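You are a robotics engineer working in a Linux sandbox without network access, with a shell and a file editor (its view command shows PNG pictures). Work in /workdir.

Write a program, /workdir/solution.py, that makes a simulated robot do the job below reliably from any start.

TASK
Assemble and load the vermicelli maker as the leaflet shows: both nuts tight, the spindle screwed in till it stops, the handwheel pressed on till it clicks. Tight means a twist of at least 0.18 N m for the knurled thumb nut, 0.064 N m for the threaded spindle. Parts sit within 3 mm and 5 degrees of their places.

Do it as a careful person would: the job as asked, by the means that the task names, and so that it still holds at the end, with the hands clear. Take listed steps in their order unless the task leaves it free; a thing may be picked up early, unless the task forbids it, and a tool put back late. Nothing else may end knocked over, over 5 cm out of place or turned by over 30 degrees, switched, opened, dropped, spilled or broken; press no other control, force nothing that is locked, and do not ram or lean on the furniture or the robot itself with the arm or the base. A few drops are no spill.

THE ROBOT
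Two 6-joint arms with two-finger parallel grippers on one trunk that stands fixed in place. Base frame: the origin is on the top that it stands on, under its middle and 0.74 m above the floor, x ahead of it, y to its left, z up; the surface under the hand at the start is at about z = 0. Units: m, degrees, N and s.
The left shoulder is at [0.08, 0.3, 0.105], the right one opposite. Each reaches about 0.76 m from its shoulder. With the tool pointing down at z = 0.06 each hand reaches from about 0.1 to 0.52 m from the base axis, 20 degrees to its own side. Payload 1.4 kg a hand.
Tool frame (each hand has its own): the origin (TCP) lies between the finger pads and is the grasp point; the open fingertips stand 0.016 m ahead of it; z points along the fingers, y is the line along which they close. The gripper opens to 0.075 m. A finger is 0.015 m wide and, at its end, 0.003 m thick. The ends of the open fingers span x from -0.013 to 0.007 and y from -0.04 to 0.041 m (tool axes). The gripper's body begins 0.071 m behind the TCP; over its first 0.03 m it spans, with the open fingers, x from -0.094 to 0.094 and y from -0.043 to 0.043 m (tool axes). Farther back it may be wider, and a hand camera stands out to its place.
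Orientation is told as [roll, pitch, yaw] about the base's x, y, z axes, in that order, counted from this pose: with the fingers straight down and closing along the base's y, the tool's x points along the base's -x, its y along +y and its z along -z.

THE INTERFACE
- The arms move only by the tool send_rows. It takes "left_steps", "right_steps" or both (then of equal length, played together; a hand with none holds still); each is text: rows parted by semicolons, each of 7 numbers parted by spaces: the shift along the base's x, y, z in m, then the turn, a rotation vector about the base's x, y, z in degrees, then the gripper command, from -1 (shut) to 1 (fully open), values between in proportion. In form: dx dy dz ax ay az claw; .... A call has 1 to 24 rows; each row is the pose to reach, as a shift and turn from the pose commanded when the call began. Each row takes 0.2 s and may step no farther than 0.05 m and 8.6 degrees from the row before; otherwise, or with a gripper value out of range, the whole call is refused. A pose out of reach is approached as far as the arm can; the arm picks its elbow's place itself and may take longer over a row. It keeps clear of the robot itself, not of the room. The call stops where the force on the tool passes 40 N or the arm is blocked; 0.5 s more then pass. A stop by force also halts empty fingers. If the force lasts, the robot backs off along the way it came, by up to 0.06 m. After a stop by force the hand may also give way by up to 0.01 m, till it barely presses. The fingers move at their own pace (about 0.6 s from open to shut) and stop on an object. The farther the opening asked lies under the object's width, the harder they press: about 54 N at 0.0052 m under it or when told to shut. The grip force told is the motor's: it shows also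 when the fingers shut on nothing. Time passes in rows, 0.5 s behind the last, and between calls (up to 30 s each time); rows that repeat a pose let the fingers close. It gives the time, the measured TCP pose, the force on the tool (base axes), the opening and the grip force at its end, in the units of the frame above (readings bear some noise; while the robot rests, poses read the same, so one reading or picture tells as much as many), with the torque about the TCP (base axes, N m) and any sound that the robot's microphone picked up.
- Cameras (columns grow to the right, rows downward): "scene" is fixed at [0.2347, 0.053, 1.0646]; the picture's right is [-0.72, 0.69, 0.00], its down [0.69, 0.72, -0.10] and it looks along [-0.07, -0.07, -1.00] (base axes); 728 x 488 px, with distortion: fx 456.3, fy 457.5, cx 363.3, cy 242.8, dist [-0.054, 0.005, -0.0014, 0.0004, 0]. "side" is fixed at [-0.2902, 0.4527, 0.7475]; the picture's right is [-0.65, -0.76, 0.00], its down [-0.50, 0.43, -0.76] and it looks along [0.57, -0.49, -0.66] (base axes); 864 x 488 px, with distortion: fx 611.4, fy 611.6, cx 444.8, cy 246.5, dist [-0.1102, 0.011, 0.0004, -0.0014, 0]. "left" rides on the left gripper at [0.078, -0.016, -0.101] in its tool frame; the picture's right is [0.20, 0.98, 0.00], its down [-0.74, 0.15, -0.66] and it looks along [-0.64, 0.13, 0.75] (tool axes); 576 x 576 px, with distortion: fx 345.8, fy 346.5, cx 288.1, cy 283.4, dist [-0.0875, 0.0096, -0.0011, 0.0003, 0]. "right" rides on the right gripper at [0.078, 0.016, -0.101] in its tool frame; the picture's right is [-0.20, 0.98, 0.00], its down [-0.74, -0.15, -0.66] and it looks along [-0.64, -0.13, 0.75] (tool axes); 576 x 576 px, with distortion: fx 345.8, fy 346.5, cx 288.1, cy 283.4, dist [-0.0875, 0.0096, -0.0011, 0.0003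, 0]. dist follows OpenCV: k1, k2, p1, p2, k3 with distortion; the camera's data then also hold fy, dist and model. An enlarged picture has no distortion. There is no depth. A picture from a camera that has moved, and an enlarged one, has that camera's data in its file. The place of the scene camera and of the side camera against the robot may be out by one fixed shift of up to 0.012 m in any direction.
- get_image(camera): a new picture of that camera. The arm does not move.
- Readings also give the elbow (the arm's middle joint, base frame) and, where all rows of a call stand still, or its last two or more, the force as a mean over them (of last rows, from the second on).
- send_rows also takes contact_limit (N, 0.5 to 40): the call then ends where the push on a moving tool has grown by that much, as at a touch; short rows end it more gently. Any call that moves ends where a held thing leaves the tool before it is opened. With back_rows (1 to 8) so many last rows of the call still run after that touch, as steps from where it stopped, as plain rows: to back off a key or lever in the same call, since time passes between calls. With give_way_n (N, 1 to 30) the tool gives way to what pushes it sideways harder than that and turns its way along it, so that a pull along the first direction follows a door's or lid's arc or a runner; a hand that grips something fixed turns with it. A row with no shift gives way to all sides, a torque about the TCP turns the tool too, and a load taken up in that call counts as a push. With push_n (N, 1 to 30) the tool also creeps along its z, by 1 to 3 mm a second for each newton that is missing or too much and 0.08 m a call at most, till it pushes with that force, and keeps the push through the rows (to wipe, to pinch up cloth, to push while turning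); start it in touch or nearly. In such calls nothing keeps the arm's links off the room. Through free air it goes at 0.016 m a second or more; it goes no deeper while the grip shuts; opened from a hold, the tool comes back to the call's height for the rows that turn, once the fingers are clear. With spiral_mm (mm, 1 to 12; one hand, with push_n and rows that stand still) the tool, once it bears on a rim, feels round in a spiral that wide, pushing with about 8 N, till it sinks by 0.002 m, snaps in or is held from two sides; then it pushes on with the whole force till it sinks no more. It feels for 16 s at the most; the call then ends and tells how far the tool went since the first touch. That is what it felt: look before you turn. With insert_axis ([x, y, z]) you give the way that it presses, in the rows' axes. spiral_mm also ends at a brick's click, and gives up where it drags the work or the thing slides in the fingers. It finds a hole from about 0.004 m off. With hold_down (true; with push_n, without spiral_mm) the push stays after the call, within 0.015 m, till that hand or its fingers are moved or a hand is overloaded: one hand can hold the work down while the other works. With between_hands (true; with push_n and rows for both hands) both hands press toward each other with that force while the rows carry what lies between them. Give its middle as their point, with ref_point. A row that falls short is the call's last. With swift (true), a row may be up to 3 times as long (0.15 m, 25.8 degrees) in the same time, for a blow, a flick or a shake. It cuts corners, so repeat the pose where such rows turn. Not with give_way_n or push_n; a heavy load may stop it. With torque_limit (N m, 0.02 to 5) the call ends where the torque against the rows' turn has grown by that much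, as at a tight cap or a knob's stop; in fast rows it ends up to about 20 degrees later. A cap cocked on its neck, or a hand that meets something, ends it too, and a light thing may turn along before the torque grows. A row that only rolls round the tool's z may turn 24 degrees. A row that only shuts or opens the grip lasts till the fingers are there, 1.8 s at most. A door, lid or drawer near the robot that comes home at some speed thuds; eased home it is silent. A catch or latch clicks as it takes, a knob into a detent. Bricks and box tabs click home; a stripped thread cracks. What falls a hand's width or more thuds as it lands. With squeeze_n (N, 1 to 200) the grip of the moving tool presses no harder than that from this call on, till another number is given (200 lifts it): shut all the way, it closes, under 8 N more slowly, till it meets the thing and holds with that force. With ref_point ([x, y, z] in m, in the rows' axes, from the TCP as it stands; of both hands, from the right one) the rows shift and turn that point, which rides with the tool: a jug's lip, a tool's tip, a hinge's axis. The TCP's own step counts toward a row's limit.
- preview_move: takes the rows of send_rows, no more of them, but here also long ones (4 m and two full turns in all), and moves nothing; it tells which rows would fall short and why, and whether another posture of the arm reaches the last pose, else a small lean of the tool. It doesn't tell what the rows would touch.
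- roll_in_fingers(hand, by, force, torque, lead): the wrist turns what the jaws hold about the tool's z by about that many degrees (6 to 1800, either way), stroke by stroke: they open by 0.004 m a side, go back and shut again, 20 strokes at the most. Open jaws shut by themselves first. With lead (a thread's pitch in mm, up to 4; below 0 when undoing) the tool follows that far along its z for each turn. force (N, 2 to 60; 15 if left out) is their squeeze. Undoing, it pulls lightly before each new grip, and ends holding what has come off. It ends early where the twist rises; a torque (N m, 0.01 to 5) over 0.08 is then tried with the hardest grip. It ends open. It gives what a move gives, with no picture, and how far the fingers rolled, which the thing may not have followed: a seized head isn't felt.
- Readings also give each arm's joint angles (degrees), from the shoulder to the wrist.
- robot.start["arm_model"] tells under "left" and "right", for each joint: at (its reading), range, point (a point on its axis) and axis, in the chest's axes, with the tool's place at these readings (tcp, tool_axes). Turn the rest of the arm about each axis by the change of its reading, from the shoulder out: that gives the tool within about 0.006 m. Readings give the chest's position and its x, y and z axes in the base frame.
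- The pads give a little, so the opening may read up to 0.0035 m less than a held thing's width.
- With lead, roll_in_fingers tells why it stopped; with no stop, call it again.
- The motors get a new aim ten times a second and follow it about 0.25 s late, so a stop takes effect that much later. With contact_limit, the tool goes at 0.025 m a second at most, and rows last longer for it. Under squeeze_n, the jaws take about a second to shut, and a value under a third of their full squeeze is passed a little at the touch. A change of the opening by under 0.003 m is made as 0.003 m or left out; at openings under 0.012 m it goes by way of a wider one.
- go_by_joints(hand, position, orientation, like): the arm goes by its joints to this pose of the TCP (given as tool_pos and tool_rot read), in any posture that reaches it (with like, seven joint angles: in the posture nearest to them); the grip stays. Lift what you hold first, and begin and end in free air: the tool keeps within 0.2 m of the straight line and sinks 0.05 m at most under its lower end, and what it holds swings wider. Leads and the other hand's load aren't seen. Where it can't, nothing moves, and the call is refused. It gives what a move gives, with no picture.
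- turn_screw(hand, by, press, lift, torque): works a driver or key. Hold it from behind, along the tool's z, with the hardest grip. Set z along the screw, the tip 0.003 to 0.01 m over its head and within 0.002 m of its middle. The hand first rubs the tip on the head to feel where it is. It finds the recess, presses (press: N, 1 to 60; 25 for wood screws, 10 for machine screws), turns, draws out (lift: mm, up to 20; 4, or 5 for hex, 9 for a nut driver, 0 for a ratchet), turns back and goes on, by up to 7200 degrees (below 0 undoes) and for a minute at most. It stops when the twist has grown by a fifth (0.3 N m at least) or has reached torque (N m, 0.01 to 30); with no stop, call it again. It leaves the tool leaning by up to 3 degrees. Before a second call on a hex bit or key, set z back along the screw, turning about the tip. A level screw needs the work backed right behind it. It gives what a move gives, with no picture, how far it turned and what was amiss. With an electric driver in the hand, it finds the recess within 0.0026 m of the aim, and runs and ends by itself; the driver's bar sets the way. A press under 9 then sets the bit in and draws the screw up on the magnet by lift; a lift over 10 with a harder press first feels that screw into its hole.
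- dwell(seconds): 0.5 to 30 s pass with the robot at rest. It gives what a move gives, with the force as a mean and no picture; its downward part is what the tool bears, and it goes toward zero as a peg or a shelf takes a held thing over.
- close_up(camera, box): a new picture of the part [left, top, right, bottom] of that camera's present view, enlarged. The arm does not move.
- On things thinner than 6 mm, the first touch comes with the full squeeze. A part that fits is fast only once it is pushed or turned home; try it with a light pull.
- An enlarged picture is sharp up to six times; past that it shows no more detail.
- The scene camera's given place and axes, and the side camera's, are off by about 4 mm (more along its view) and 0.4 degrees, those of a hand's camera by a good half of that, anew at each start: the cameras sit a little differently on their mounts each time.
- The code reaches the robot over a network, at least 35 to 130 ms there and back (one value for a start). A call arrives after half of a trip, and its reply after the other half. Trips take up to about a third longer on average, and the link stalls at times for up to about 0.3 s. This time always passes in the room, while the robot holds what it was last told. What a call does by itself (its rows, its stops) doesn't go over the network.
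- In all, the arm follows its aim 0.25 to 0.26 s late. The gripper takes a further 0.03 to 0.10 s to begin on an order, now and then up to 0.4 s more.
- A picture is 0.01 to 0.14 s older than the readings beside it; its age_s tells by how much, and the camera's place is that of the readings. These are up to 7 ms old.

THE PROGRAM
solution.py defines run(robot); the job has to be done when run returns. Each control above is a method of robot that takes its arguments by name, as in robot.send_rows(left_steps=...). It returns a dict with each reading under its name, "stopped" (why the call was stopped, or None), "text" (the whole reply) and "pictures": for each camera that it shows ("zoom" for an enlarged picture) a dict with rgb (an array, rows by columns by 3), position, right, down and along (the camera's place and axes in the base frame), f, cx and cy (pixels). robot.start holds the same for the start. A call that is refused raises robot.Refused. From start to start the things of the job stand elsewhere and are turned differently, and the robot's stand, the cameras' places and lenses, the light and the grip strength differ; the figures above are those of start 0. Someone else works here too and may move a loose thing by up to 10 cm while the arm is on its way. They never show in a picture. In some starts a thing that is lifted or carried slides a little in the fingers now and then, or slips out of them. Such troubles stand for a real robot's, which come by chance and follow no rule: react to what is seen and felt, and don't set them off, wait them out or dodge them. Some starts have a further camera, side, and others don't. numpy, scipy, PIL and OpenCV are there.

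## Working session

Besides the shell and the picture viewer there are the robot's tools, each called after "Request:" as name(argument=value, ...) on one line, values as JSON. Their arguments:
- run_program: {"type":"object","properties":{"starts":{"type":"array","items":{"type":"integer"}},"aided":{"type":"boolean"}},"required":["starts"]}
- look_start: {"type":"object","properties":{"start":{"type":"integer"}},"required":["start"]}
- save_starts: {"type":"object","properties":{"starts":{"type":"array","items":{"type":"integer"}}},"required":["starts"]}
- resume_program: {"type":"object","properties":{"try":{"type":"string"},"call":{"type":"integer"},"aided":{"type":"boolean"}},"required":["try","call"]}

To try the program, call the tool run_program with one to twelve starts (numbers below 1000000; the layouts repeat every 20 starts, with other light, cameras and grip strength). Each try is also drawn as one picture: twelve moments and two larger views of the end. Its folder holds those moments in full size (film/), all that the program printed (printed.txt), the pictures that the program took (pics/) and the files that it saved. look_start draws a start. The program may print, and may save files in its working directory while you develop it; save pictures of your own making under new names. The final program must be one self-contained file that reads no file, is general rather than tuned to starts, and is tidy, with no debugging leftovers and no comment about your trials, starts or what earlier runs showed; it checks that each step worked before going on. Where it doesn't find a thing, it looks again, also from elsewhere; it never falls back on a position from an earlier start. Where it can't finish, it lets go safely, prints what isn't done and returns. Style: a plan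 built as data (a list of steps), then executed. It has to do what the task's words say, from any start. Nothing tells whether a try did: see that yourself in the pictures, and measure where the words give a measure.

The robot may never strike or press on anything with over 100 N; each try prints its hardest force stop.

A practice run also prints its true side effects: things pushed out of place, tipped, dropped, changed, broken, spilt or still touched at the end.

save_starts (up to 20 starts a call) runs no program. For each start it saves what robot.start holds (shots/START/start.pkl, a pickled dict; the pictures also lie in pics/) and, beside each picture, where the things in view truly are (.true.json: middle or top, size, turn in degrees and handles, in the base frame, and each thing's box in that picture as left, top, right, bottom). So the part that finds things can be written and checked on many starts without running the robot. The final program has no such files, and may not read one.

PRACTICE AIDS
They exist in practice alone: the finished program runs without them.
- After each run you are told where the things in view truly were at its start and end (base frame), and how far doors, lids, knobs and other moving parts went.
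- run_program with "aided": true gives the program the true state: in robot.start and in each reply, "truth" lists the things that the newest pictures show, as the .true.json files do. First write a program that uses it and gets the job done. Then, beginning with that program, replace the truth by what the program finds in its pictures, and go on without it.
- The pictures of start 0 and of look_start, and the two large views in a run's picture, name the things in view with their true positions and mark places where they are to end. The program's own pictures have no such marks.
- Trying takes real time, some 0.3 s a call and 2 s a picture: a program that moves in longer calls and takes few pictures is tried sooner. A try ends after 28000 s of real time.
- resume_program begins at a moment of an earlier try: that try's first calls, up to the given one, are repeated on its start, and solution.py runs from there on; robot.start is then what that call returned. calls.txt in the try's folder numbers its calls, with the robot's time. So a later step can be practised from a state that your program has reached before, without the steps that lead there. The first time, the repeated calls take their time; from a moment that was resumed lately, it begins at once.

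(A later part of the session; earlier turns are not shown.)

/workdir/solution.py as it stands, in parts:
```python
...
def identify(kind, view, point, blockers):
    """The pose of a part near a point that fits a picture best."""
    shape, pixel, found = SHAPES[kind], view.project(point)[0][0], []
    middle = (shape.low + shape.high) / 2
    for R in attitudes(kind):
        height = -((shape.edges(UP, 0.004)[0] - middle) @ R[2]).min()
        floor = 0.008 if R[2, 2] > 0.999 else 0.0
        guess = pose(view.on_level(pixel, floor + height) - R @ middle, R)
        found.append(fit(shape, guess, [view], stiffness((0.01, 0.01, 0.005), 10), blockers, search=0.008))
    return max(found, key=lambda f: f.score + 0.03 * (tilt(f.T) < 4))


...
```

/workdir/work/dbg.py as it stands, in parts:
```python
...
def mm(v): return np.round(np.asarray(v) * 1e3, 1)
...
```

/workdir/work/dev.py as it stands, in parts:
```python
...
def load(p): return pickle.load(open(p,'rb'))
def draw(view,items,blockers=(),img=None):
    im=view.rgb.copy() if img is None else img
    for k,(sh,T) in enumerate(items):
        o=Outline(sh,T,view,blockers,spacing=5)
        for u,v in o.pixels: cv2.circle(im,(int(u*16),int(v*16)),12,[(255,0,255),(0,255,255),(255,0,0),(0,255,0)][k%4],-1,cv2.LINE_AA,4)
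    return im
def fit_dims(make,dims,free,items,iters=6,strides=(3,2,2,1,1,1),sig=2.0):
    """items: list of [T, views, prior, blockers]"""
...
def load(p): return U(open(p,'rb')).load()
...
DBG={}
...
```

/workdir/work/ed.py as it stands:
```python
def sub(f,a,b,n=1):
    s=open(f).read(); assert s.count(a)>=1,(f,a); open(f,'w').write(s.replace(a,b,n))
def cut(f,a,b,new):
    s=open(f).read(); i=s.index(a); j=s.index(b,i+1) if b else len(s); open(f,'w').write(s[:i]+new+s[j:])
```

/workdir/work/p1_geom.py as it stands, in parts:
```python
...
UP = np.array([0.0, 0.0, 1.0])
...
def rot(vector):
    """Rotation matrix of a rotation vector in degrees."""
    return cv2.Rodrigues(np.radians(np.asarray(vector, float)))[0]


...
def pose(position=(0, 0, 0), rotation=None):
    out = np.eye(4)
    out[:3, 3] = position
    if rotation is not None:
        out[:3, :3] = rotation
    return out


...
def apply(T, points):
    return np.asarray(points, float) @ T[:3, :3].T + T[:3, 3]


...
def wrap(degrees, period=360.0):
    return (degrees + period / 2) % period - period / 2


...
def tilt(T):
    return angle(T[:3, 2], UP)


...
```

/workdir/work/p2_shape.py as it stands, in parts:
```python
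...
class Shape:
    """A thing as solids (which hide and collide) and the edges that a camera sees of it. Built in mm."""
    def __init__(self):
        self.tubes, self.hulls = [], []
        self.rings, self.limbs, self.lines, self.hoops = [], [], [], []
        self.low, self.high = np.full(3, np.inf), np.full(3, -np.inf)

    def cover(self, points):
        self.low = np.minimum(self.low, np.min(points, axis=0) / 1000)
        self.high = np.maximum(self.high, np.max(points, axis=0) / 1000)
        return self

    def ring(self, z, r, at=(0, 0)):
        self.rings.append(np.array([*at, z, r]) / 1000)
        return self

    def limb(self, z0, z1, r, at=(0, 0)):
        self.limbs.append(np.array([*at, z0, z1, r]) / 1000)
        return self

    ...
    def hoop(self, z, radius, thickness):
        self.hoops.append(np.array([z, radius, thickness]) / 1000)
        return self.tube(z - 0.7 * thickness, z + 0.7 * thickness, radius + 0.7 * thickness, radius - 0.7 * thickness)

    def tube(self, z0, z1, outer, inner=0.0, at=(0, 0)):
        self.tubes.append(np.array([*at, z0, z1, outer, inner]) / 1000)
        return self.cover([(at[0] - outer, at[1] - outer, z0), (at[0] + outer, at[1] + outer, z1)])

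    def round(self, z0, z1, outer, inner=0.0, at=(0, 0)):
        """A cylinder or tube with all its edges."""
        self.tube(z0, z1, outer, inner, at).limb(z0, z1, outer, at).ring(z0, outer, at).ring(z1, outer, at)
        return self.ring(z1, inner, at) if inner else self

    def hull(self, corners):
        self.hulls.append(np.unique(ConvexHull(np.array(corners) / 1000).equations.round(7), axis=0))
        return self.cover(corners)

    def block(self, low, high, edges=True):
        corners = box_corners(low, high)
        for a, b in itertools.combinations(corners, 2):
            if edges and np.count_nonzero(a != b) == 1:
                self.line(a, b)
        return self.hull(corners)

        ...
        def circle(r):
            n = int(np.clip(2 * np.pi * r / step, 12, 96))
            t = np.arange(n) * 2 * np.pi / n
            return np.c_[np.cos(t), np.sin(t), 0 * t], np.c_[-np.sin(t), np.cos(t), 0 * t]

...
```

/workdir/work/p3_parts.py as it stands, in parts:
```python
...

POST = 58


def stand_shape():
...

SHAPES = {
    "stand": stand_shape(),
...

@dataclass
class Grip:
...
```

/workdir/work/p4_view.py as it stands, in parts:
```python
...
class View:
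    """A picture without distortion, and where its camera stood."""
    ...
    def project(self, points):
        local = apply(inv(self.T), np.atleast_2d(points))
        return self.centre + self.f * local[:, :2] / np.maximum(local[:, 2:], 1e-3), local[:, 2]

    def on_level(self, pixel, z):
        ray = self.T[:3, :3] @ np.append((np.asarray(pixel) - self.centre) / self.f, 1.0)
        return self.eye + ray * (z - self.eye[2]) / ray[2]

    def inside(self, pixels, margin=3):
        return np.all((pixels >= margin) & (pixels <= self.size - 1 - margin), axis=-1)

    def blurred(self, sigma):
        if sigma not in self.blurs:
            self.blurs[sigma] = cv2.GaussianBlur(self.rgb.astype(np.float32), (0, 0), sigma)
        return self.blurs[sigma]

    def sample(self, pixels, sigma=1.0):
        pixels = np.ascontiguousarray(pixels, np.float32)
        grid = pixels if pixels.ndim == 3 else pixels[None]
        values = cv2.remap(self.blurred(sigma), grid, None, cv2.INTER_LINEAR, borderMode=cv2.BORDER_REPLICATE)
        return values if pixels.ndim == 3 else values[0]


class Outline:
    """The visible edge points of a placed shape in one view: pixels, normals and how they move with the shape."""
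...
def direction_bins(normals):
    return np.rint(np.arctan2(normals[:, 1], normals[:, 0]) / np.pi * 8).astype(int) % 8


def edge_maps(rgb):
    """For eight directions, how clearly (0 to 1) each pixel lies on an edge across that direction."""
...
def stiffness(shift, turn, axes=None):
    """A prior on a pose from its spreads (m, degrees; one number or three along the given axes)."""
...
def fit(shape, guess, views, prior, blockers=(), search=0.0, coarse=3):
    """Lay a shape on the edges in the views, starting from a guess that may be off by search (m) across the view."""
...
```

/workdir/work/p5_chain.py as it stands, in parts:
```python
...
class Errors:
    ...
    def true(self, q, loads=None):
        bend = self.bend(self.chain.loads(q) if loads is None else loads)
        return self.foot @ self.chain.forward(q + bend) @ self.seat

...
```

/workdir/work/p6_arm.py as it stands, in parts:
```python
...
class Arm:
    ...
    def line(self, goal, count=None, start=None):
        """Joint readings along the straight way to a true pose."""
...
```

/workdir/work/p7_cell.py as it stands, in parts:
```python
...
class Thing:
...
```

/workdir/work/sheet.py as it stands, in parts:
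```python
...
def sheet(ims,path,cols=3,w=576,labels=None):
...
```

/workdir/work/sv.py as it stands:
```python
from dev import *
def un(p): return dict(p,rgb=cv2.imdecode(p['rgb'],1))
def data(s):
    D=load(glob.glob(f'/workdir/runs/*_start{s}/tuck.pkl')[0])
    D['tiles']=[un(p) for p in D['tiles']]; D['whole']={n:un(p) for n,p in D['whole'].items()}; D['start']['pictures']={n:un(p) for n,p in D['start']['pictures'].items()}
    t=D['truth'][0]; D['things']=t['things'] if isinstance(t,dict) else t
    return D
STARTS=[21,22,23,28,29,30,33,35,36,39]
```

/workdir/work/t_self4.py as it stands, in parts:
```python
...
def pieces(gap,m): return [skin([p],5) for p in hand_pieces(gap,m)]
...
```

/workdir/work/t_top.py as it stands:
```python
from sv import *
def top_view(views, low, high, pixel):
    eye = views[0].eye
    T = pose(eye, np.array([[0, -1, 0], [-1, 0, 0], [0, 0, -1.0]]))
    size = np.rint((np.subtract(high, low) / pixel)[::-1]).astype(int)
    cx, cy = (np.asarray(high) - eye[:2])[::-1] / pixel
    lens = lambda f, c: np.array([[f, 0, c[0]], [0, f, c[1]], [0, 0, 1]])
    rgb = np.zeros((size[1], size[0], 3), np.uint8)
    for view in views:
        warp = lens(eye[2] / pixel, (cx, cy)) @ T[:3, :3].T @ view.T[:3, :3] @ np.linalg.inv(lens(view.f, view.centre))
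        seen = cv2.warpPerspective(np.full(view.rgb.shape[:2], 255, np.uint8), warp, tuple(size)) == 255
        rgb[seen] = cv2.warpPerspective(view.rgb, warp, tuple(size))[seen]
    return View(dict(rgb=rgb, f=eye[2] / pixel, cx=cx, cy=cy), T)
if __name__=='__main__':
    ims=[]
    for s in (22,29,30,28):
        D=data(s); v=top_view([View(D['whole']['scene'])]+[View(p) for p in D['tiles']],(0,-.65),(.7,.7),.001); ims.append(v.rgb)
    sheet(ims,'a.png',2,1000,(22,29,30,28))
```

View /workdir/work/a.png

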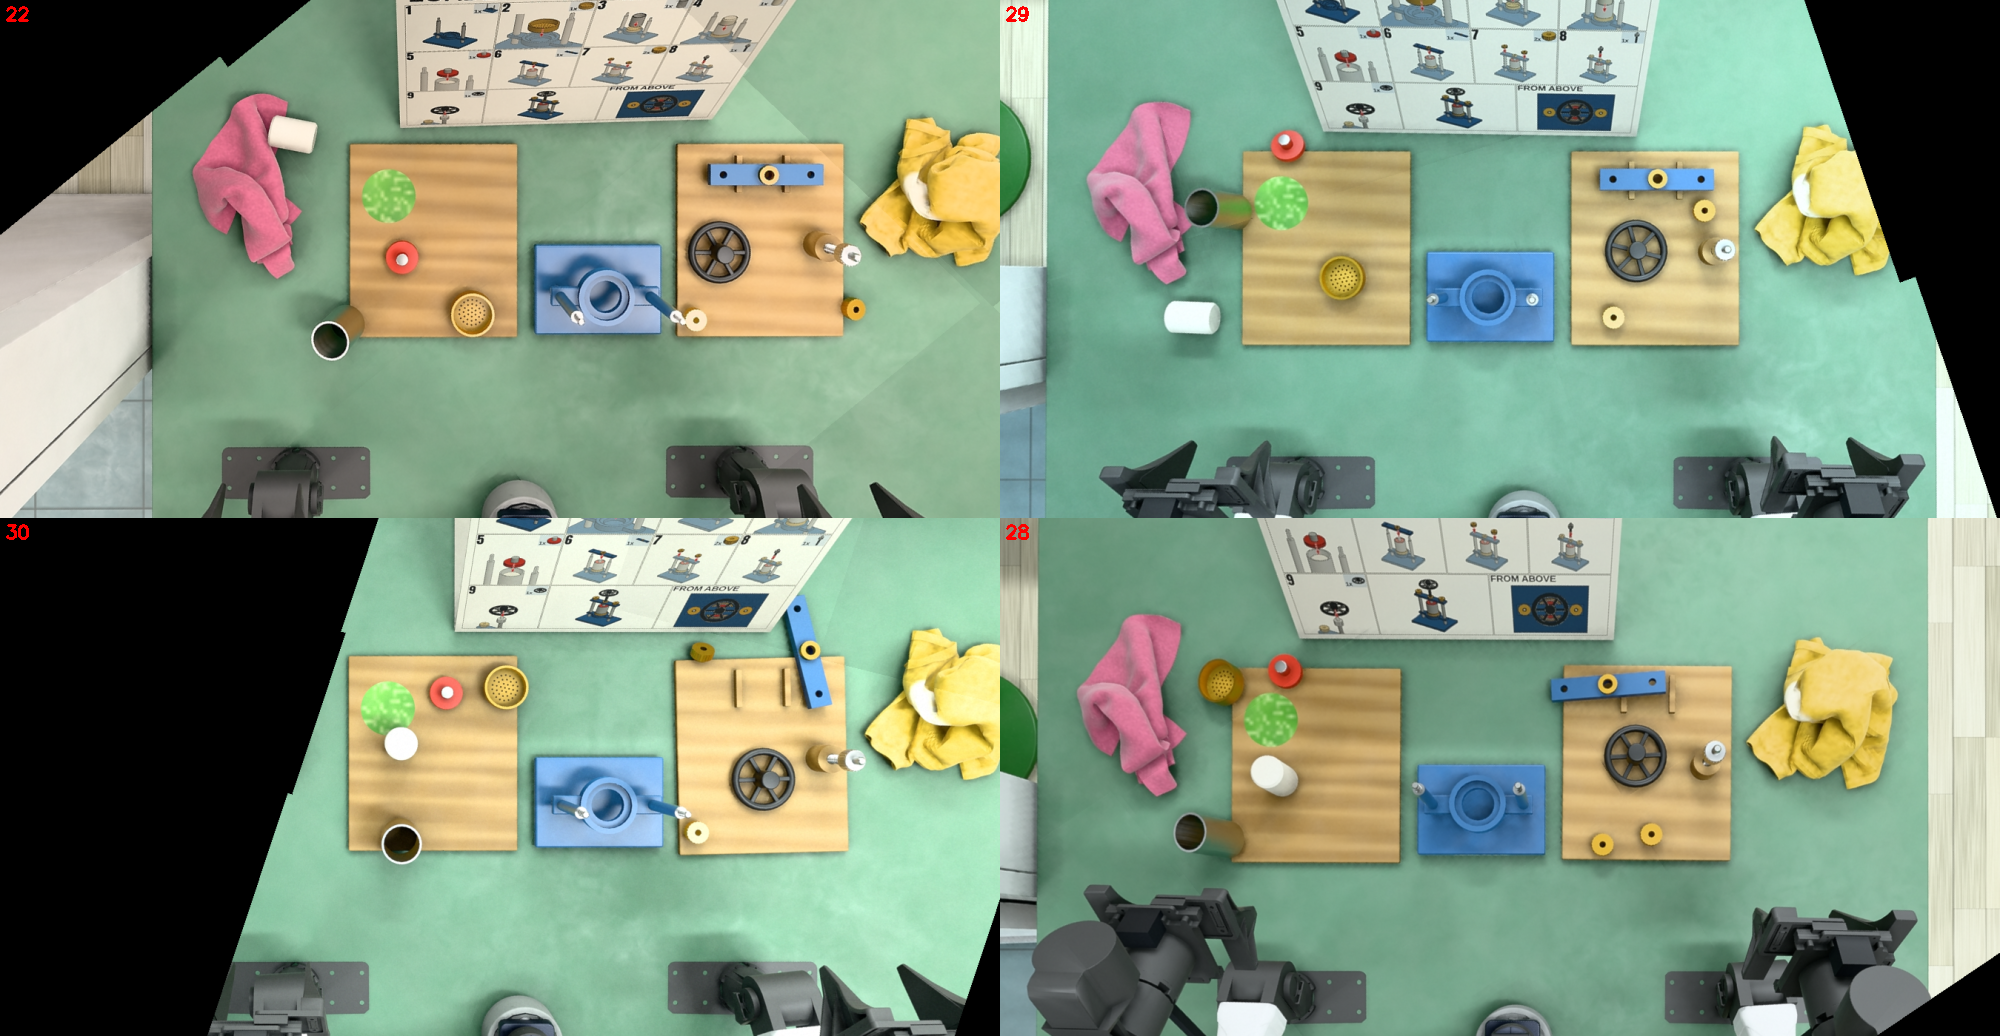

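```bash
cd /workdir/work && cat > t_col.py <<'E'
from t_top import *
rows={}
for s in STARTS:
    D=data(s); v=top_view([View(p) for p in D['tiles']],(0,-.65),(.7,.7),.001)
    im=v.blurred(1.5); hsv=cv2.cvtColor(im/255,cv2.COLOR_RGB2HSV)
    g=(abs(hsv[...,0]-140)<40)&(hsv[...,1]>.15); med=np.median(im[g],axis=0)
    hsv=cv2.cvtColor((im*(np.array([.42,.64,.5])/med)).astype(np.float32),cv2.COLOR_RGB2HSV)
    print(s,med.round(),np.percentile(hsv[g],[3,97],axis=0).round(2).tolist())
    for t in D['things']:
        n=t['name'].split()[-1]; c=np.array(t['centre']); r={'die':.02,'nut':.009,'piston':.014,'dough':.008,'handwheel':.037,'barrel':.01,'stand':.05,'napkin':.015,'t-shirt':.03,'board':.07,'leaflet':.02,'crossbar':0,'spindle':.009}.get(n,0)
        if n=='stand': c[2]=.012
        if n=='spindle': c[2]=.088
        P=c+r*np.array([rot([0,0,a])[:,0] for a in range(0,360,20)])
        if n=='crossbar': P=c+np.outer([-.04,-.03,.03,.04],rot([0,0,t['yaw']])[:,0])
        px=np.rint(v.project(P)[0]).astype(int); px=px[v.inside(px)]
        if len(px): x=hsv[px[:,1],px[:,0]].copy(); x[:,0]=(x[:,0]+60)%360-60; rows.setdefault(n,[]).append(np.median(x,axis=0))
for n,r in rows.items(): print(n,' '.join(f'{a:.0f}/{b:.2f}/{c:.2f}' for a,b,c in r))
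print([ (t['name'],t['size'],t['foot_top_z']) for t in D['things'] if 'foot_top_z' in t][-4:])
E
python3 t_col.py
```

```text
21 [137. 175. 141.] [[137.93, 0.31, 0.44], [143.84, 0.37, 0.83]]
22 [132. 167. 136.] [[139.22, 0.32, 0.42], [143.16, 0.38, 0.76]]
23 [129. 165. 131.] [[136.83, 0.32, 0.41], [143.09, 0.37, 0.78]]
28 [114. 159. 134.] [[133.25, 0.28, 0.37], [143.31, 0.39, 0.81]]
29 [123. 182. 158.] [[128.28, 0.27, 0.27], [144.27, 0.39, 0.81]]
30 [148. 203. 170.] [[138.48, 0.31, 0.14], [145.91, 0.38, 0.74]]
33 [123. 151. 112.] [[138.96, 0.32, 0.41], [143.24, 0.38, 0.8]]
35 [142. 177. 140.] [[137.45, 0.32, 0.44], [143.07, 0.37, 0.76]]
36 [134. 176. 150.] [[138.47, 0.31, 0.38], [143.12, 0.37, 0.81]]
39 [129. 171. 136.] [[136.28, 0.31, 0.43], [143.69, 0.37, 0.78]]
die 52/0.69/0.51 53/0.51/0.58 56/0.45/0.64 50/0.91/0.46 51/0.67/0.59 54/0.54/0.59 51/0.64/0.59 53/0.70/0.61 51/0.85/0.54 62/0.59/0.46
barrel 48/0.52/0.49 103/0.62/0.14 114/0.75/0.08 60/0.43/0.42 92/0.54/0.23 46/0.88/0.07 48/0.66/0.43 48/0.86/0.21 49/0.85/0.21 118/0.44/0.42
dough 130/0.13/0.90 126/0.13/0.93 130/0.14/0.87 116/0.11/0.97 100/0.10/0.89 142/0.10/0.80 126/0.11/0.96 140/0.14/0.87 133/0.14/0.93 95/0.15/0.77
piston 43/0.49/0.68 9/0.66/0.77 20/0.48/0.55 11/0.73/0.67 18/0.49/0.63 13/0.54/0.69 20/0.68/0.64 18/0.61/0.63 9/0.65/0.77 16/0.69/0.67
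crossbar 204/0.53/0.81 203/0.50/0.80 204/0.56/0.74 205/0.59/0.71 203/0.53/0.75 202/0.55/0.74 205/0.56/0.62 204/0.59/0.66 203/0.52/0.79 205/0.54/0.79
nut 50/0.50/0.56 137/0.35/0.48 91/0.18/0.90 52/0.72/0.73 53/0.52/0.69 54/0.60/0.68 50/0.69/0.80 50/0.66/0.78 50/0.43/0.64 51/0.51/0.51 53/0.74/0.44 68/0.31/0.65 50/0.53/0.63 51/0.47/0.64 51/0.68/0.50 53/0.83/0.42 50/0.64/0.52 52/0.87/0.50 53/0.68/0.49 48/0.67/0.50
spindle 53/0.37/0.70 152/0.15/0.91 133/0.22/0.55 115/0.13/0.82 54/0.34/0.68 135/0.17/0.69 56/0.38/0.52 96/0.18/0.63 90/0.20/0.67 89/0.21/0.55
handwheel 54/0.37/0.54 77/0.19/0.35 56/0.38/0.44 53/0.36/0.40 54/0.35/0.52 61/0.30/0.37 51/0.42/0.43 55/0.38/0.34 60/0.30/0.38 52/0.46/0.25
board 53/0.39/0.71 49/0.49/0.64 53/0.38/0.70 51/0.43/0.69 53/0.44/0.60 53/0.44/0.67 49/0.47/0.71 49/0.42/0.72 50/0.46/0.66 52/0.39/0.70 54/0.38/0.70 52/0.41/0.64 50/0.43/0.61 49/0.49/0.68 54/0.41/0.65 53/0.45/0.66 53/0.40/0.70 52/0.44/0.65 49/0.47/0.64 51/0.42/0.70
napkin -14/0.36/0.75 -16/0.38/0.73 -15/0.35/0.74 -15/0.39/0.79 -14/0.38/0.78 0/0.00/0.00 -16/0.38/0.79 -15/0.34/0.72 -14/0.37/0.77 -16/0.37/0.77
stand 205/0.60/0.57 201/0.39/0.71 204/0.52/0.59 205/0.63/0.58 204/0.57/0.59 201/0.43/0.65 205/0.60/0.58 204/0.56/0.60 204/0.58/0.60 205/0.63/0.57
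t-shirt 69/0.34/0.81 61/0.46/0.76 55/0.51/0.89 57/0.46/0.84 55/0.66/0.73 64/0.42/0.71 62/0.45/0.78 57/0.50/0.82
[('press handwheel', [0.084, 0.084, 0.026], [0.008, 0.034]), ('barrel board', [0.225, 0.26, 0.008], [0.0, 0.008]), ('spindle board', [0.225, 0.26, 0.038], [0.0, 0.038]), ('vermicelli maker stand', [0.17, 0.12, 0.163], [0.0, 0.163])]
```

```bash
cd /workdir/work && cp p8_find.py old_p8_stub.txt && cat > t_leaf.py <<'E'
from t_top import *
def leaflet(w,x1,h,fold):
    a,b,c,d=(0,-w,0),(0,w,0),(x1,w,h),(x1,-w,h)
    return Shape().line(a,b).line(b,c).line(c,d).line(d,a).hull([a,b,c,d,(193,w,0),(193,-w,0)])
def board(L,W,rx,ry,rl,rw,hx,hy):
    s=Shape().block((-L,-W,0),(L,W,8))
    for side in (-1,1): s.block((rx-rl,side*ry-rw,8),(rx+rl,side*ry+rw,16))
    return s.round(8,38,17.8,6.6,(hx,hy))
items=[];bi=[];ims=[]
d0=dict(w=210,x1=140,h=262,fold=0); b0=dict(L=130,W=112.5,rx=90,ry=32,rl=24,rw=3,hx=-5,hy=-75)
for s in STARTS:
    D=data(s); v=View(D['whole']['scene']); t=next(t for t in D['things'] if 'leaflet' in t['name'])
    T=pose([*t['centre'][:2],0],rot([0,0,t['yaw']+90]))@pose([-.0965,0,0])
    F=fit(leaflet(**d0),T,[v],stiffness((.01,.01,.001),(.1,.1,1)),search=.03); items.append([F.T,[v],stiffness((.01,.01,.001),(.1,.1,1)),[]])
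    v=top_view([View(p) for p in D['tiles']],(0,-.65),(.7,.7),.0007); t=next(t for t in D['things'] if 'spindle board' in t['name'])
    F=fit(board(**b0),pose([*t['centre'][:2],0],rot([0,0,t['yaw']+90])),[v],stiffness((.01,.01,.005),(.1,.1,1)),search=.03); bi.append([F.T,[v],stiffness((.01,.01,.005),(.1,.1,1)),[]])
    print(s,mm(F.T[:2,3]-t['centre'][:2]),mm(F.T[2,3]))
d=fit_dims(leaflet,d0,['w','x1','h'],items,strides=(4,4,3,3,2,2,1,1),sig=30)
b=fit_dims(board,b0,list(b0),bi,sig=3)
sheet([draw(it[1][0],[(leaflet(**d),it[0])]) for it in items[:3]]+[draw(it[1][0],[(board(**b),it[0])])[150:750,1050:1700] for it in (bi[0],bi[5],bi[8])],'a.png',3,600)
E
python3 t_leaf.py
```

```text
Traceback (most recent call last):
  File "/workdir/work/t_leaf.py", line 12, in <module>
    D=data(s); v=View(D['whole']['scene']); t=next(t for t in D['things'] if 'leaflet' in t['name'])
                                              ~~~~^^^^^^^^^^^^^^^^^^^^^^^^^^^^^^^^^^^^^^^^^^^^^^^^^^
StopIteration
```

View /workdir/work/a.png

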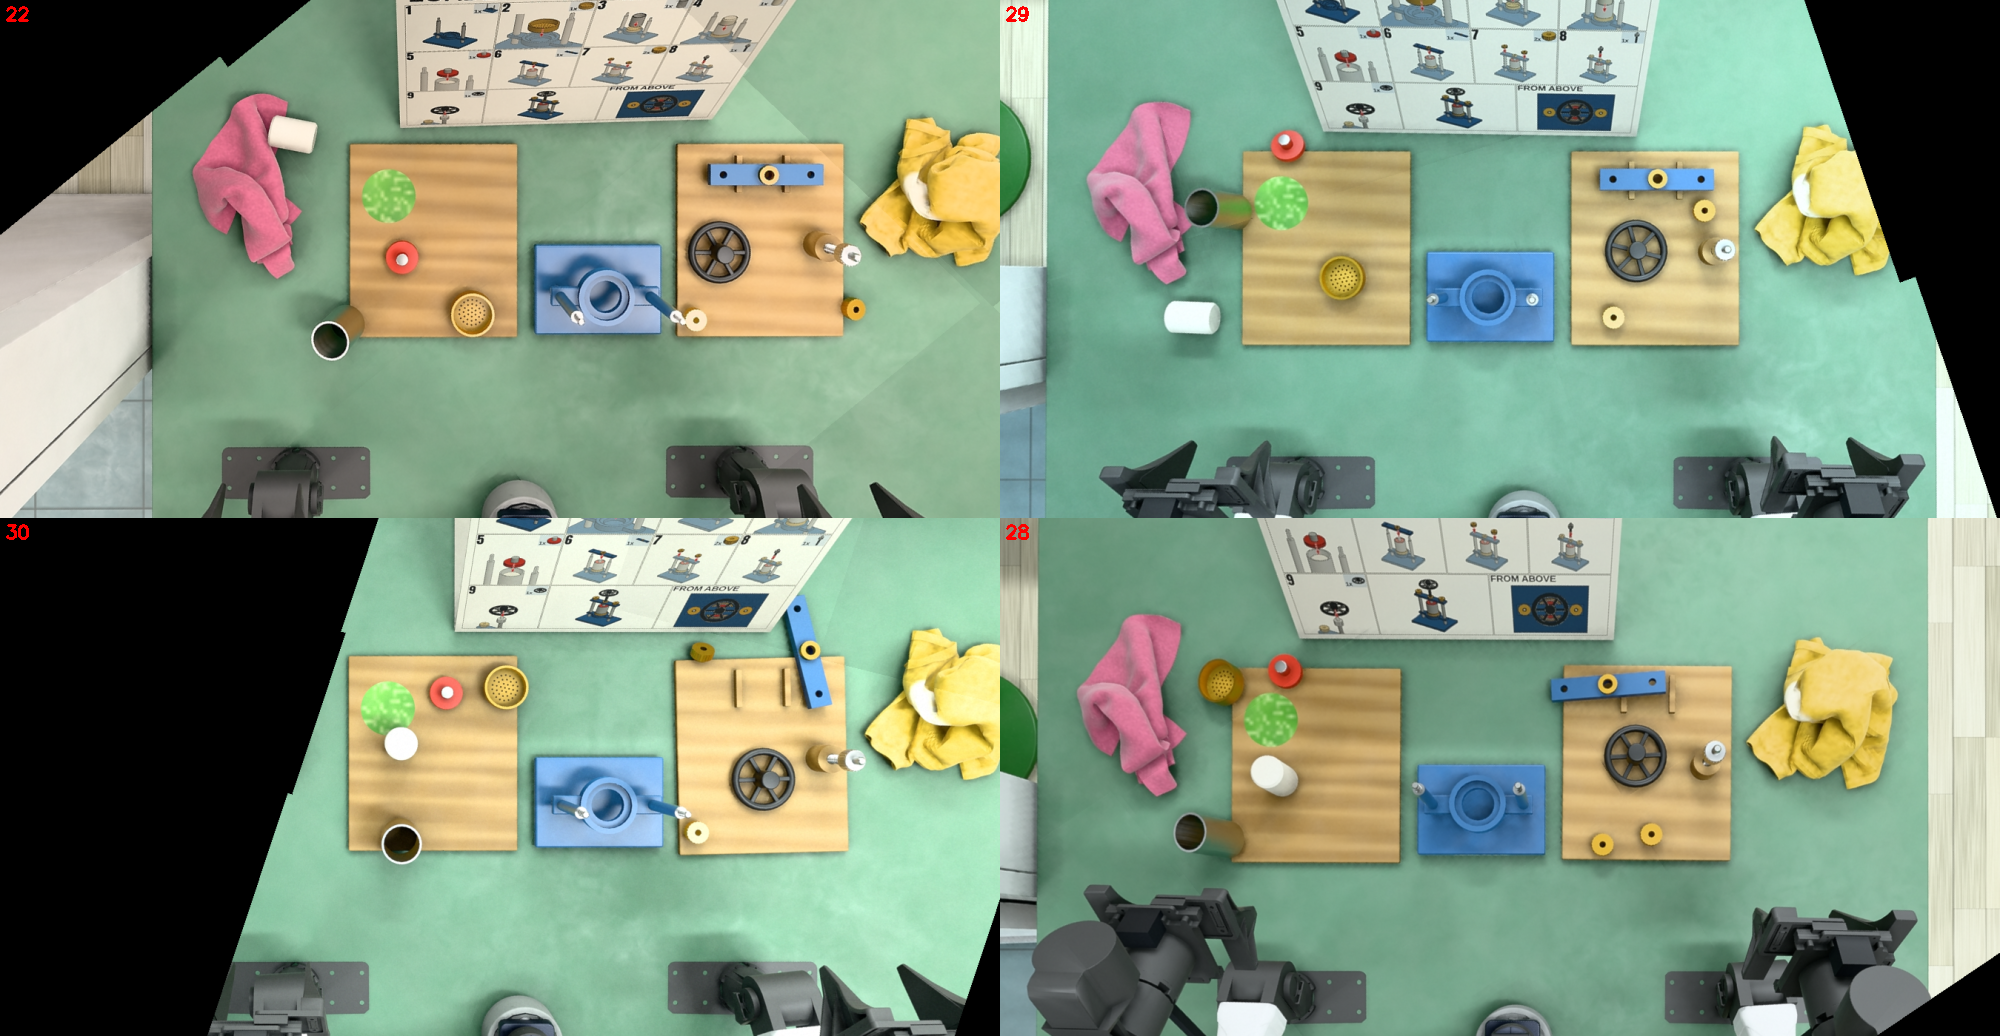

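```bash
cd /workdir/work && python3 - <<'E'
from ed import *
sub('sv.py',"    return D\n","""    seen={t['name'] for t in D['things']}
    for f in glob.glob(f'/workdir/shots/{s%20}/pics/*.true.json'):
        for t in json.load(open(f))['things']:
            if t['name'] not in seen: seen.add(t['name']); D['things'].append(t)
    return D
""")
E
python3 t_leaf.py
```

```text
21 [-12.7   8.3] -4.2
22 [ 0.5 -2.4] -10.6
23 [1.8 7.1] -5.2
28 [-5.5  2.6] -1.6
29 [-10.   -8.6] -4.4
30 [8.6 0.4] 3.6
33 [  7.8 -12.3] 7.4
35 [-3.1 -9.1] -8.1
36 [-5.3 -5.4] 3.2
39 [10.7 -1.6] -4.8
{'w': '212.36+-0.31', 'x1': '144.74+-0.96', 'h': '258.61+-1.48'} [0.76, 0.83, 0.88, 0.87, 0.74, 0.62, 0.91, 0.82, 0.91, 0.91]
{'L': '129.46+-0.19', 'W': '111.96+-0.16', 'rx': '89.97+-0.18', 'ry': '32.06+-0.08', 'rl': '24.76+-0.13', 'rw': '3.57+-0.07', 'hx': '-5.20+-0.11', 'hy': '-75.13+-0.15'} [0.78, 0.81, 0.74, 0.8, 0.79, 0.88, 0.71, 0.7, 0.74, 0.79]
```

```bash
cd /workdir/work && python3 - <<'E'
from ed import *
cut('p3_parts.py','SHAPES = {','@dataclass','''def board_shape():
    return Shape().block((-129.7, -112.2, 0), (129.7, 112.2, 8))


def rack_shape():
    """The board with the spindle's holder and the crossbar's rests."""
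    shape = board_shape().round(8, 38, 17.8, 6.6, HOLDER)
    return shape.block((65, 28.5, 8), (115, 35.5, 16)).block((65, -35.5, 8), (115, -28.5, 16))


def leaflet_shape():
    sheet = [(0, -212, 0), (0, 212, 0), (145, 212, 259), (145, -212, 259)]
    shape = Shape().hull(sheet + [(193, -212, 0), (193, 212, 0)])
    for k in range(4):
        shape.line(sheet[k - 1], sheet[k])
    return shape


SHAPES = {
    "stand": stand_shape(),
    "board": board_shape(),
    "rack": rack_shape(),
    "leaflet": leaflet_shape(),
    "die": Shape().tube(0, 18, 28.5, 25.5).tube(0, 4, 28.2).limb(2, 18, 28.5)
                  .ring(18, 28.5).ring(18, 25.5).ring(4, 25.5).ring(0, 27.5),
    "barrel": Shape().round(0, 68, 25, 22.3).ring(0, 22.3),
    "dough": Shape().tube(3, 55, 21).tube(0, 58, 18).limb(3, 55, 21).ring(58, 18).ring(0, 18).ring(55, 21).ring(3, 21),
    "piston": Shape().round(1.5, 9, 21.4).tube(0, 9, 19.9).ring(0, 19.9).round(9, 23, 7.5),
    "crossbar": Shape().block((-14, -75, 0), (14, 75, 10)).round(10, 16, 12.5, 6.5)
                       .ring(10, 4.8, (0, POST)).ring(10, 4.8, (0, -POST)),
    "nut": Shape().round(5, 16, 13.8, 4.2).round(0, 5, 9).ring(0, 4.2),
    "spindle": Shape().round(0, 10, 4.7).round(10, 64, 5.8).round(64, 80.3, 12.7).round(80.3, 91, 4.9)
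                      .tube(91, 94, 3.3).ring(94, 3.3),
    "handwheel": Shape().hoop(5, 37, 4.75).tube(0, 26, 11.1).limb(10, 26, 11.1).ring(26, 10.9),
}


''')
sub('p3_parts.py','POST = 58\n','POST = 58\nHOLDER = (-5, -75)\n')
E
cat > p8_find.py <<'E'


# ---------------------------------------------------------------- finding things

AREA = np.array([[0.0, -0.72], [0.76, 0.72]])
TABLE_COLOUR = np.array([0.483, 0.64, 0.562], np.float32)
COLOURS = {
    "green": ((125, 0.13, 0.22), (175, 0.42, 2.0)),
    "blue": ((195, 0.25, 0.15), (235, 1.0, 2.0)),
    "red": ((-10, 0.42, 0.2), (18, 1.0, 2.0)),
    "pink": ((-40, 0.25, 0.25), (-8, 0.8, 2.0)),
    "tan": ((20, 0.12, 0.15), (62, 1.0, 2.0)),
    "white": ((-60, 0.0, 0.55), (300, 0.14, 2.0)),
    "dark": ((-60, 0.0, 0.0), (300, 1.0, 0.42)),
    "any": ((-60, 0.0, 0.0), (300, 1.0, 2.0)),
}


@dataclass
class Look:
    """How a thing shows from above: a colour that fills a share of a patch (m) round its middle, and its tilts."""
    colour: str
    patch: float
    share: float
    tilts: tuple = (0,)
    count: int = 1


LOOKS = {
    "stand": Look("blue", 0.1, 0.4),
    "rack": Look("tan", 0.2, 0.55),
    "board": Look("tan", 0.2, 0.55),
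    "leaflet": Look("white", 0.1, 0.3),
    "crossbar": Look("blue", 0.06, 0.12, (0, 90, 180)),
    "handwheel": Look("dark", 0.07, 0.15, (0, 12, 150)),
    "piston": Look("red", 0.04, 0.25, (0, 14, 135, 180)),
    "dough": Look("white", 0.03, 0.4, (0, 14, 90)),
    "die": Look("tan", 0.04, 0.4, (0, 14, 90, 180)),
    "barrel": Look("any", 0.04, 0.0, (0, 14, 90)),
    "spindle": Look("any", 0.04, 0.0, (0, 84)),
    "nut": Look("tan", 0.02, 0.3, (0, 16, 33, 50, 90, 180), count=2),
}
FURNISHINGS = ("stand", "rack", "board", "leaflet")


def attitudes(kind):
    """Turns in which a thing may be lying."""
    shape, turns = SHAPES[kind], []
    for tipped in LOOKS[kind].tilts:
        if kind in FURNISHINGS or kind == "crossbar":
            yaws = {"leaflet": range(-30, 31, 2), "rack": range(0, 360, 3)}.get(kind, range(0, 360 if tipped == 90 else 180, 4))
        else:
            count = int(np.pi * shape.high[2] * np.sin(np.radians(tipped)) / 0.008 + 5) if tipped % 180 else 1
            yaws = np.arange(count) * 360 / count
        turns += [rot([0, 0, yaw]) @ rot([0, tipped, 0]) for yaw in yaws]
    return turns


def resting(shape, R, view, pixel, floor):
    """The pose of a turned shape that rests on a floor and has its middle at a pixel."""
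    middle = (shape.low + shape.high) / 2
    height = -((shape.edges(UP, 0.004)[0] - middle) @ R[2]).min()
    return pose(view.on_level(pixel, floor + height) - R @ middle, R)


class TopView(View):
    """One camera's pictures of the table, joined and redrawn as if it looked straight down."""

    PIXEL = 0.00125

    def __init__(self, views):
        eye, size = views[0].eye, tuple(int(n) for n in (AREA[1] - AREA[0])[::-1] / self.PIXEL)
        cx, cy = (AREA[1] - eye[:2])[::-1] / self.PIXEL
        super().__init__(dict(rgb=np.zeros((size[1], size[0], 3)), f=eye[2] / self.PIXEL, cx=cx, cy=cy),
                         pose(eye, np.array([[0, -1, 0], [-1, 0, 0], [0, 0, -1]])))
        self.covered = np.zeros(size[::-1], bool)
        grid = np.dstack([*np.meshgrid(np.arange(size[0]), np.arange(size[1])), np.ones(size[::-1])])
        rays = (grid - [cx, cy, 0]).reshape(-1, 3) * [1, 1, self.f] @ self.T[:3, :3].T
        for view in views:
            pixels, depth = view.project(eye + rays)
            seen = (view.inside(pixels, 1) & (depth > 0)).reshape(size[::-1])
            self.rgb[seen] = view.sample(pixels.reshape(*seen.shape, 2), 0.5)[seen]
            self.covered |= seen
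        smooth = self.blurred(1.2)
        hue, saturation, _ = np.moveaxis(cv2.cvtColor(smooth / 255, cv2.COLOR_RGB2HSV), 2, 0)
        greenish = (np.abs(hue - 140) < 45) & (saturation > 0.15)
        table = np.median(smooth[greenish], axis=0) if greenish.any() else 255 * TABLE_COLOUR
        self.hsv = cv2.cvtColor(smooth * (TABLE_COLOUR / table), cv2.COLOR_RGB2HSV)
        self.hsv[..., 0] = wrap(self.hsv[..., 0] - 120) + 120
        inner = cv2.erode(self.covered.astype(np.uint8), np.ones((7, 7)))
        self.edges = np.array([cv2.GaussianBlur(cv2.dilate(m, None), (0, 0), 0.8) for m in edge_maps(self.rgb) * inner])

    def coloured(self, name):
        return (cv2.inRange(self.hsv, *map(np.float32, COLOURS[name])) > 0) & self.covered

    def silhouette(self, placed, margin=0.0):
        """The pixels that placed shapes cover."""
        mask = np.zeros(self.covered.shape, np.uint8)
        for shape, T in placed:
            for piece in shape.pieces():
                pixels, depth = self.project(apply(T, piece))
                if depth.min() > 0.02:
                    cv2.fillConvexPoly(mask, cv2.convexHull(np.rint(pixels).astype(np.int32)), 1)
        return cv2.distanceTransform(1 - mask, cv2.DIST_L2, 3) * self.PIXEL <= margin

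    def candidates(self, kind, taken, count):
        """The poses, outside the taken pixels, at which a thing's outline lies best on the edges."""
        shape, look, turns = SHAPES[kind], LOOKS[kind], attitudes(kind)
        patch = int(look.patch / self.PIXEL) | 1
        allowed = cv2.blur(self.coloured(look.colour).astype(np.float32), (patch, patch)) >= look.share
        allowed &= self.covered & ~taken
        if look.colour == "any":
            allowed &= cv2.blur(self.coloured("green").astype(np.float32), (patch, patch)) < 0.9
        cell, floor = int(0.1 * self.f), 0.0 if kind in FURNISHINGS else 0.005
        edges = np.pad(self.edges, ((0, 0), (cell, cell), (cell, cell)))
        best, which = np.zeros(allowed.shape, np.float32), np.zeros(allowed.shape, int)
        for top, left in itertools.product(*(range(0, n, cell) for n in allowed.shape)):
            rows, columns = np.nonzero(allowed[top:top + cell, left:left + cell])
            if not len(rows):
                continue
            low, size = np.array([left + columns.min(), top + rows.min()]), np.array([np.ptp(columns), np.ptp(rows)]) + 1
            box = slice(low[1], low[1] + size[1]), slice(low[0], low[0] + size[0])
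            for k, R in enumerate(turns):
                outline = Outline(shape, resting(shape, R, self, low + size // 2, floor), self, spacing=4.0)
                total = np.zeros(size[::-1], np.float32)
                for (u, v), way in zip(np.rint(outline.pixels).astype(int) - size // 2 + cell, direction_bins(outline.normals)):
                    total += edges[way, v:v + size[1], u:u + size[0]]
                total /= len(outline.pixels) + 8
                which[box][total > best[box]] = k
                best[box] = np.maximum(best[box], total)
        best[~allowed], found = 0, []
        while len(found) < count and best.max() > 0.3:
            v, u = np.unravel_index(np.argmax(best), best.shape)
            found.append(resting(shape, turns[which[v, u]], self, (u, v), floor))
            if DBG.get('verbose'): print('     cand', kind, round(float(best[v, u]), 2), mm(Thing(kind, shape, found[-1]).middle), round(tilt(found[-1]))) #dbg
            cv2.circle(best, (int(u), int(v)), int(0.6 * np.max(shape.high - shape.low) / self.PIXEL), 0, -1)
        return found
E
python3 - <<'E'
from ed import *
sub('/workdir/work/p2_shape.py',"        self.tubes, self.hulls = [], []\n","        self.tubes, self.hulls, self.corners = [], [], []\n")
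sub('/workdir/work/p2_shape.py',"        self.tubes.append(np.array([*at, z0, z1, outer, inner]) / 1000)\n","""        self.tubes.append(np.array([*at, z0, z1, outer, inner]) / 1000)
        rim = np.add(at, outer * np.array([(np.cos(t), np.sin(t)) for t in np.arange(16) * np.pi / 8]))
        self.corners.append(np.array([(x, y, z) for x, y in rim for z in (z0, z1)]) / 1000)
""")
sub('/workdir/work/p2_shape.py',"        return self.cover(corners)\n","        self.corners.append(np.array(corners) / 1000)\n        return self.cover(corners)\n")
sub('/workdir/work/p8_find.py',"shape.pieces()","shape.corners")
sub('/workdir/work/p8_find.py',"    height = -((shape.edges(UP, 0.004)[0] - middle) @ R[2]).min()","    height = -((np.vstack(shape.corners) - middle) @ R[2]).min()")
E
cat > t_det.py <<'E'
from sv import *
import time
DBG['verbose']=1
NAME={'rack':'spindle board','board':'barrel board','spindle':'threaded spindle','barrel':'press barrel'}
for s in map(int,sys.argv[1:]):
    D=data(s); t0=time.time(); v=TopView([View(D['whole']['scene'])]+[View(p) for p in D['tiles']]); print(s,round(time.time()-t0,1))
    taken=np.zeros_like(v.covered)
    for kind in LOOKS:
        t0=time.time(); print(kind,[(mm(t['centre']).tolist(),t.get('tilt')) for t in D['things'] if t['name'].endswith(NAME.get(kind,kind))],len(attitudes(kind)))
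        c=v.candidates(kind,taken,2+LOOKS[kind].count); print('     ',round(time.time()-t0,1),'s')
        if kind not in('rack','board') and c: taken|=v.silhouette([(SHAPES[kind],c[0])])
E
python3 t_det.py 30
```

```text
30 0.9
stand [([310.0, -105.0, 82.0], 0)] 45
     cand stand 0.85 [ 316.6 -104.    81. ] 0
      1.2 s
rack [([371.0, -323.0, 19.0], 0)] 120
     cand rack 0.78 [ 379.3 -324.3   19. ] 0
     cand rack 0.59 [381.8 116.5  19. ] 0
     cand rack 0.33 [ 487.4 -589.4   19. ] 0
      7.3 s
board [([375.0, 115.0, 4.0], 0)] 45
     cand board 0.86 [382.6 116.6   4. ] 0
     cand board 0.84 [ 380.1 -324.3    4. ] 0
     cand board 0.41 [ 415.  -569.6    4. ] 0
      1.3 s
leaflet [([633.0, -124.0, 133.0], 0)] 31
     cand leaflet 0.87 [ 646.2 -126.5  129.5] 0
     cand leaflet 0.42 [ 700.  -370.2  129.5] 0
      0.6 s
crossbar [([510.0, -378.0, 15.0], 6)] 180
     cand crossbar 0.77 [ 518.7 -382.8   13. ] 0
     cand crossbar 0.66 [378.1 -99.6  19. ] 90
     cand crossbar 0.64 [337.2  -8.7  13. ] 180
      4.6 s
handwheel [([340.0, -321.0, 21.0], 0)] 18
     cand handwheel 0.79 [ 347.4 -323.5   18. ] 0
     cand handwheel 0.62 [23.1 -0.9 21.8] 150
     cand handwheel 0.46 [ 14.6 297.9  21.8] 150
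      0.7 s
piston [([455.0, 98.0, 20.0], 0)] 20
     cand piston 0.84 [462.9  99.   16.5] 0
      0.1 s
dough [([389.0, 159.0, 37.0], 0)] 38
     cand dough 0.8 [396.8 160.   34. ] 0
     cand dough 0.52 [  18.6 -376.9   26. ] 90
     cand dough 0.45 [51.9 10.5 37.5] 14
      0.8 s
die [([462.0, 20.0, 17.0], 0)] 20
     cand die 0.88 [471.3  21.   20.6] 14
     cand die 0.68 [ 412.5 -567.6   33.5] 90
     cand die 0.6 [ 514.2 -248.    33.5] 90
      0.5 s
barrel [([264.0, 159.0, 42.0], 0)] 43
     cand barrel 0.82 [268.  160.1  39. ] 0
     cand barrel 0.63 [ 21.9 -15.8  44. ] 14
     cand barrel 0.63 [ 541.2 -275.1   30. ] 90
      2.9 s
spindle [([368.0, -398.0, 55.0], 0)] 42
     cand spindle 0.66 [ 375.6 -404.1   52. ] 0
     cand spindle 0.66 [533.2  22.6  15.9] 84
     cand spindle 0.59 [ 13.5 329.2  15.9] 84
      5.0 s
nut [([507.0, -241.0, 12.0], 47), ([271.0, -231.0, 16.0], 0)] 36
     cand nut 0.78 [ 278.4 -235.6   16.6] 33
     cand nut 0.69 [ 515.8 -240.2   17.5] 50
     cand nut 0.65 [502.1  21.9  18.8] 90
     cand nut 0.63 [ 309.3 -306.    18.8] 90
      0.9 s
```

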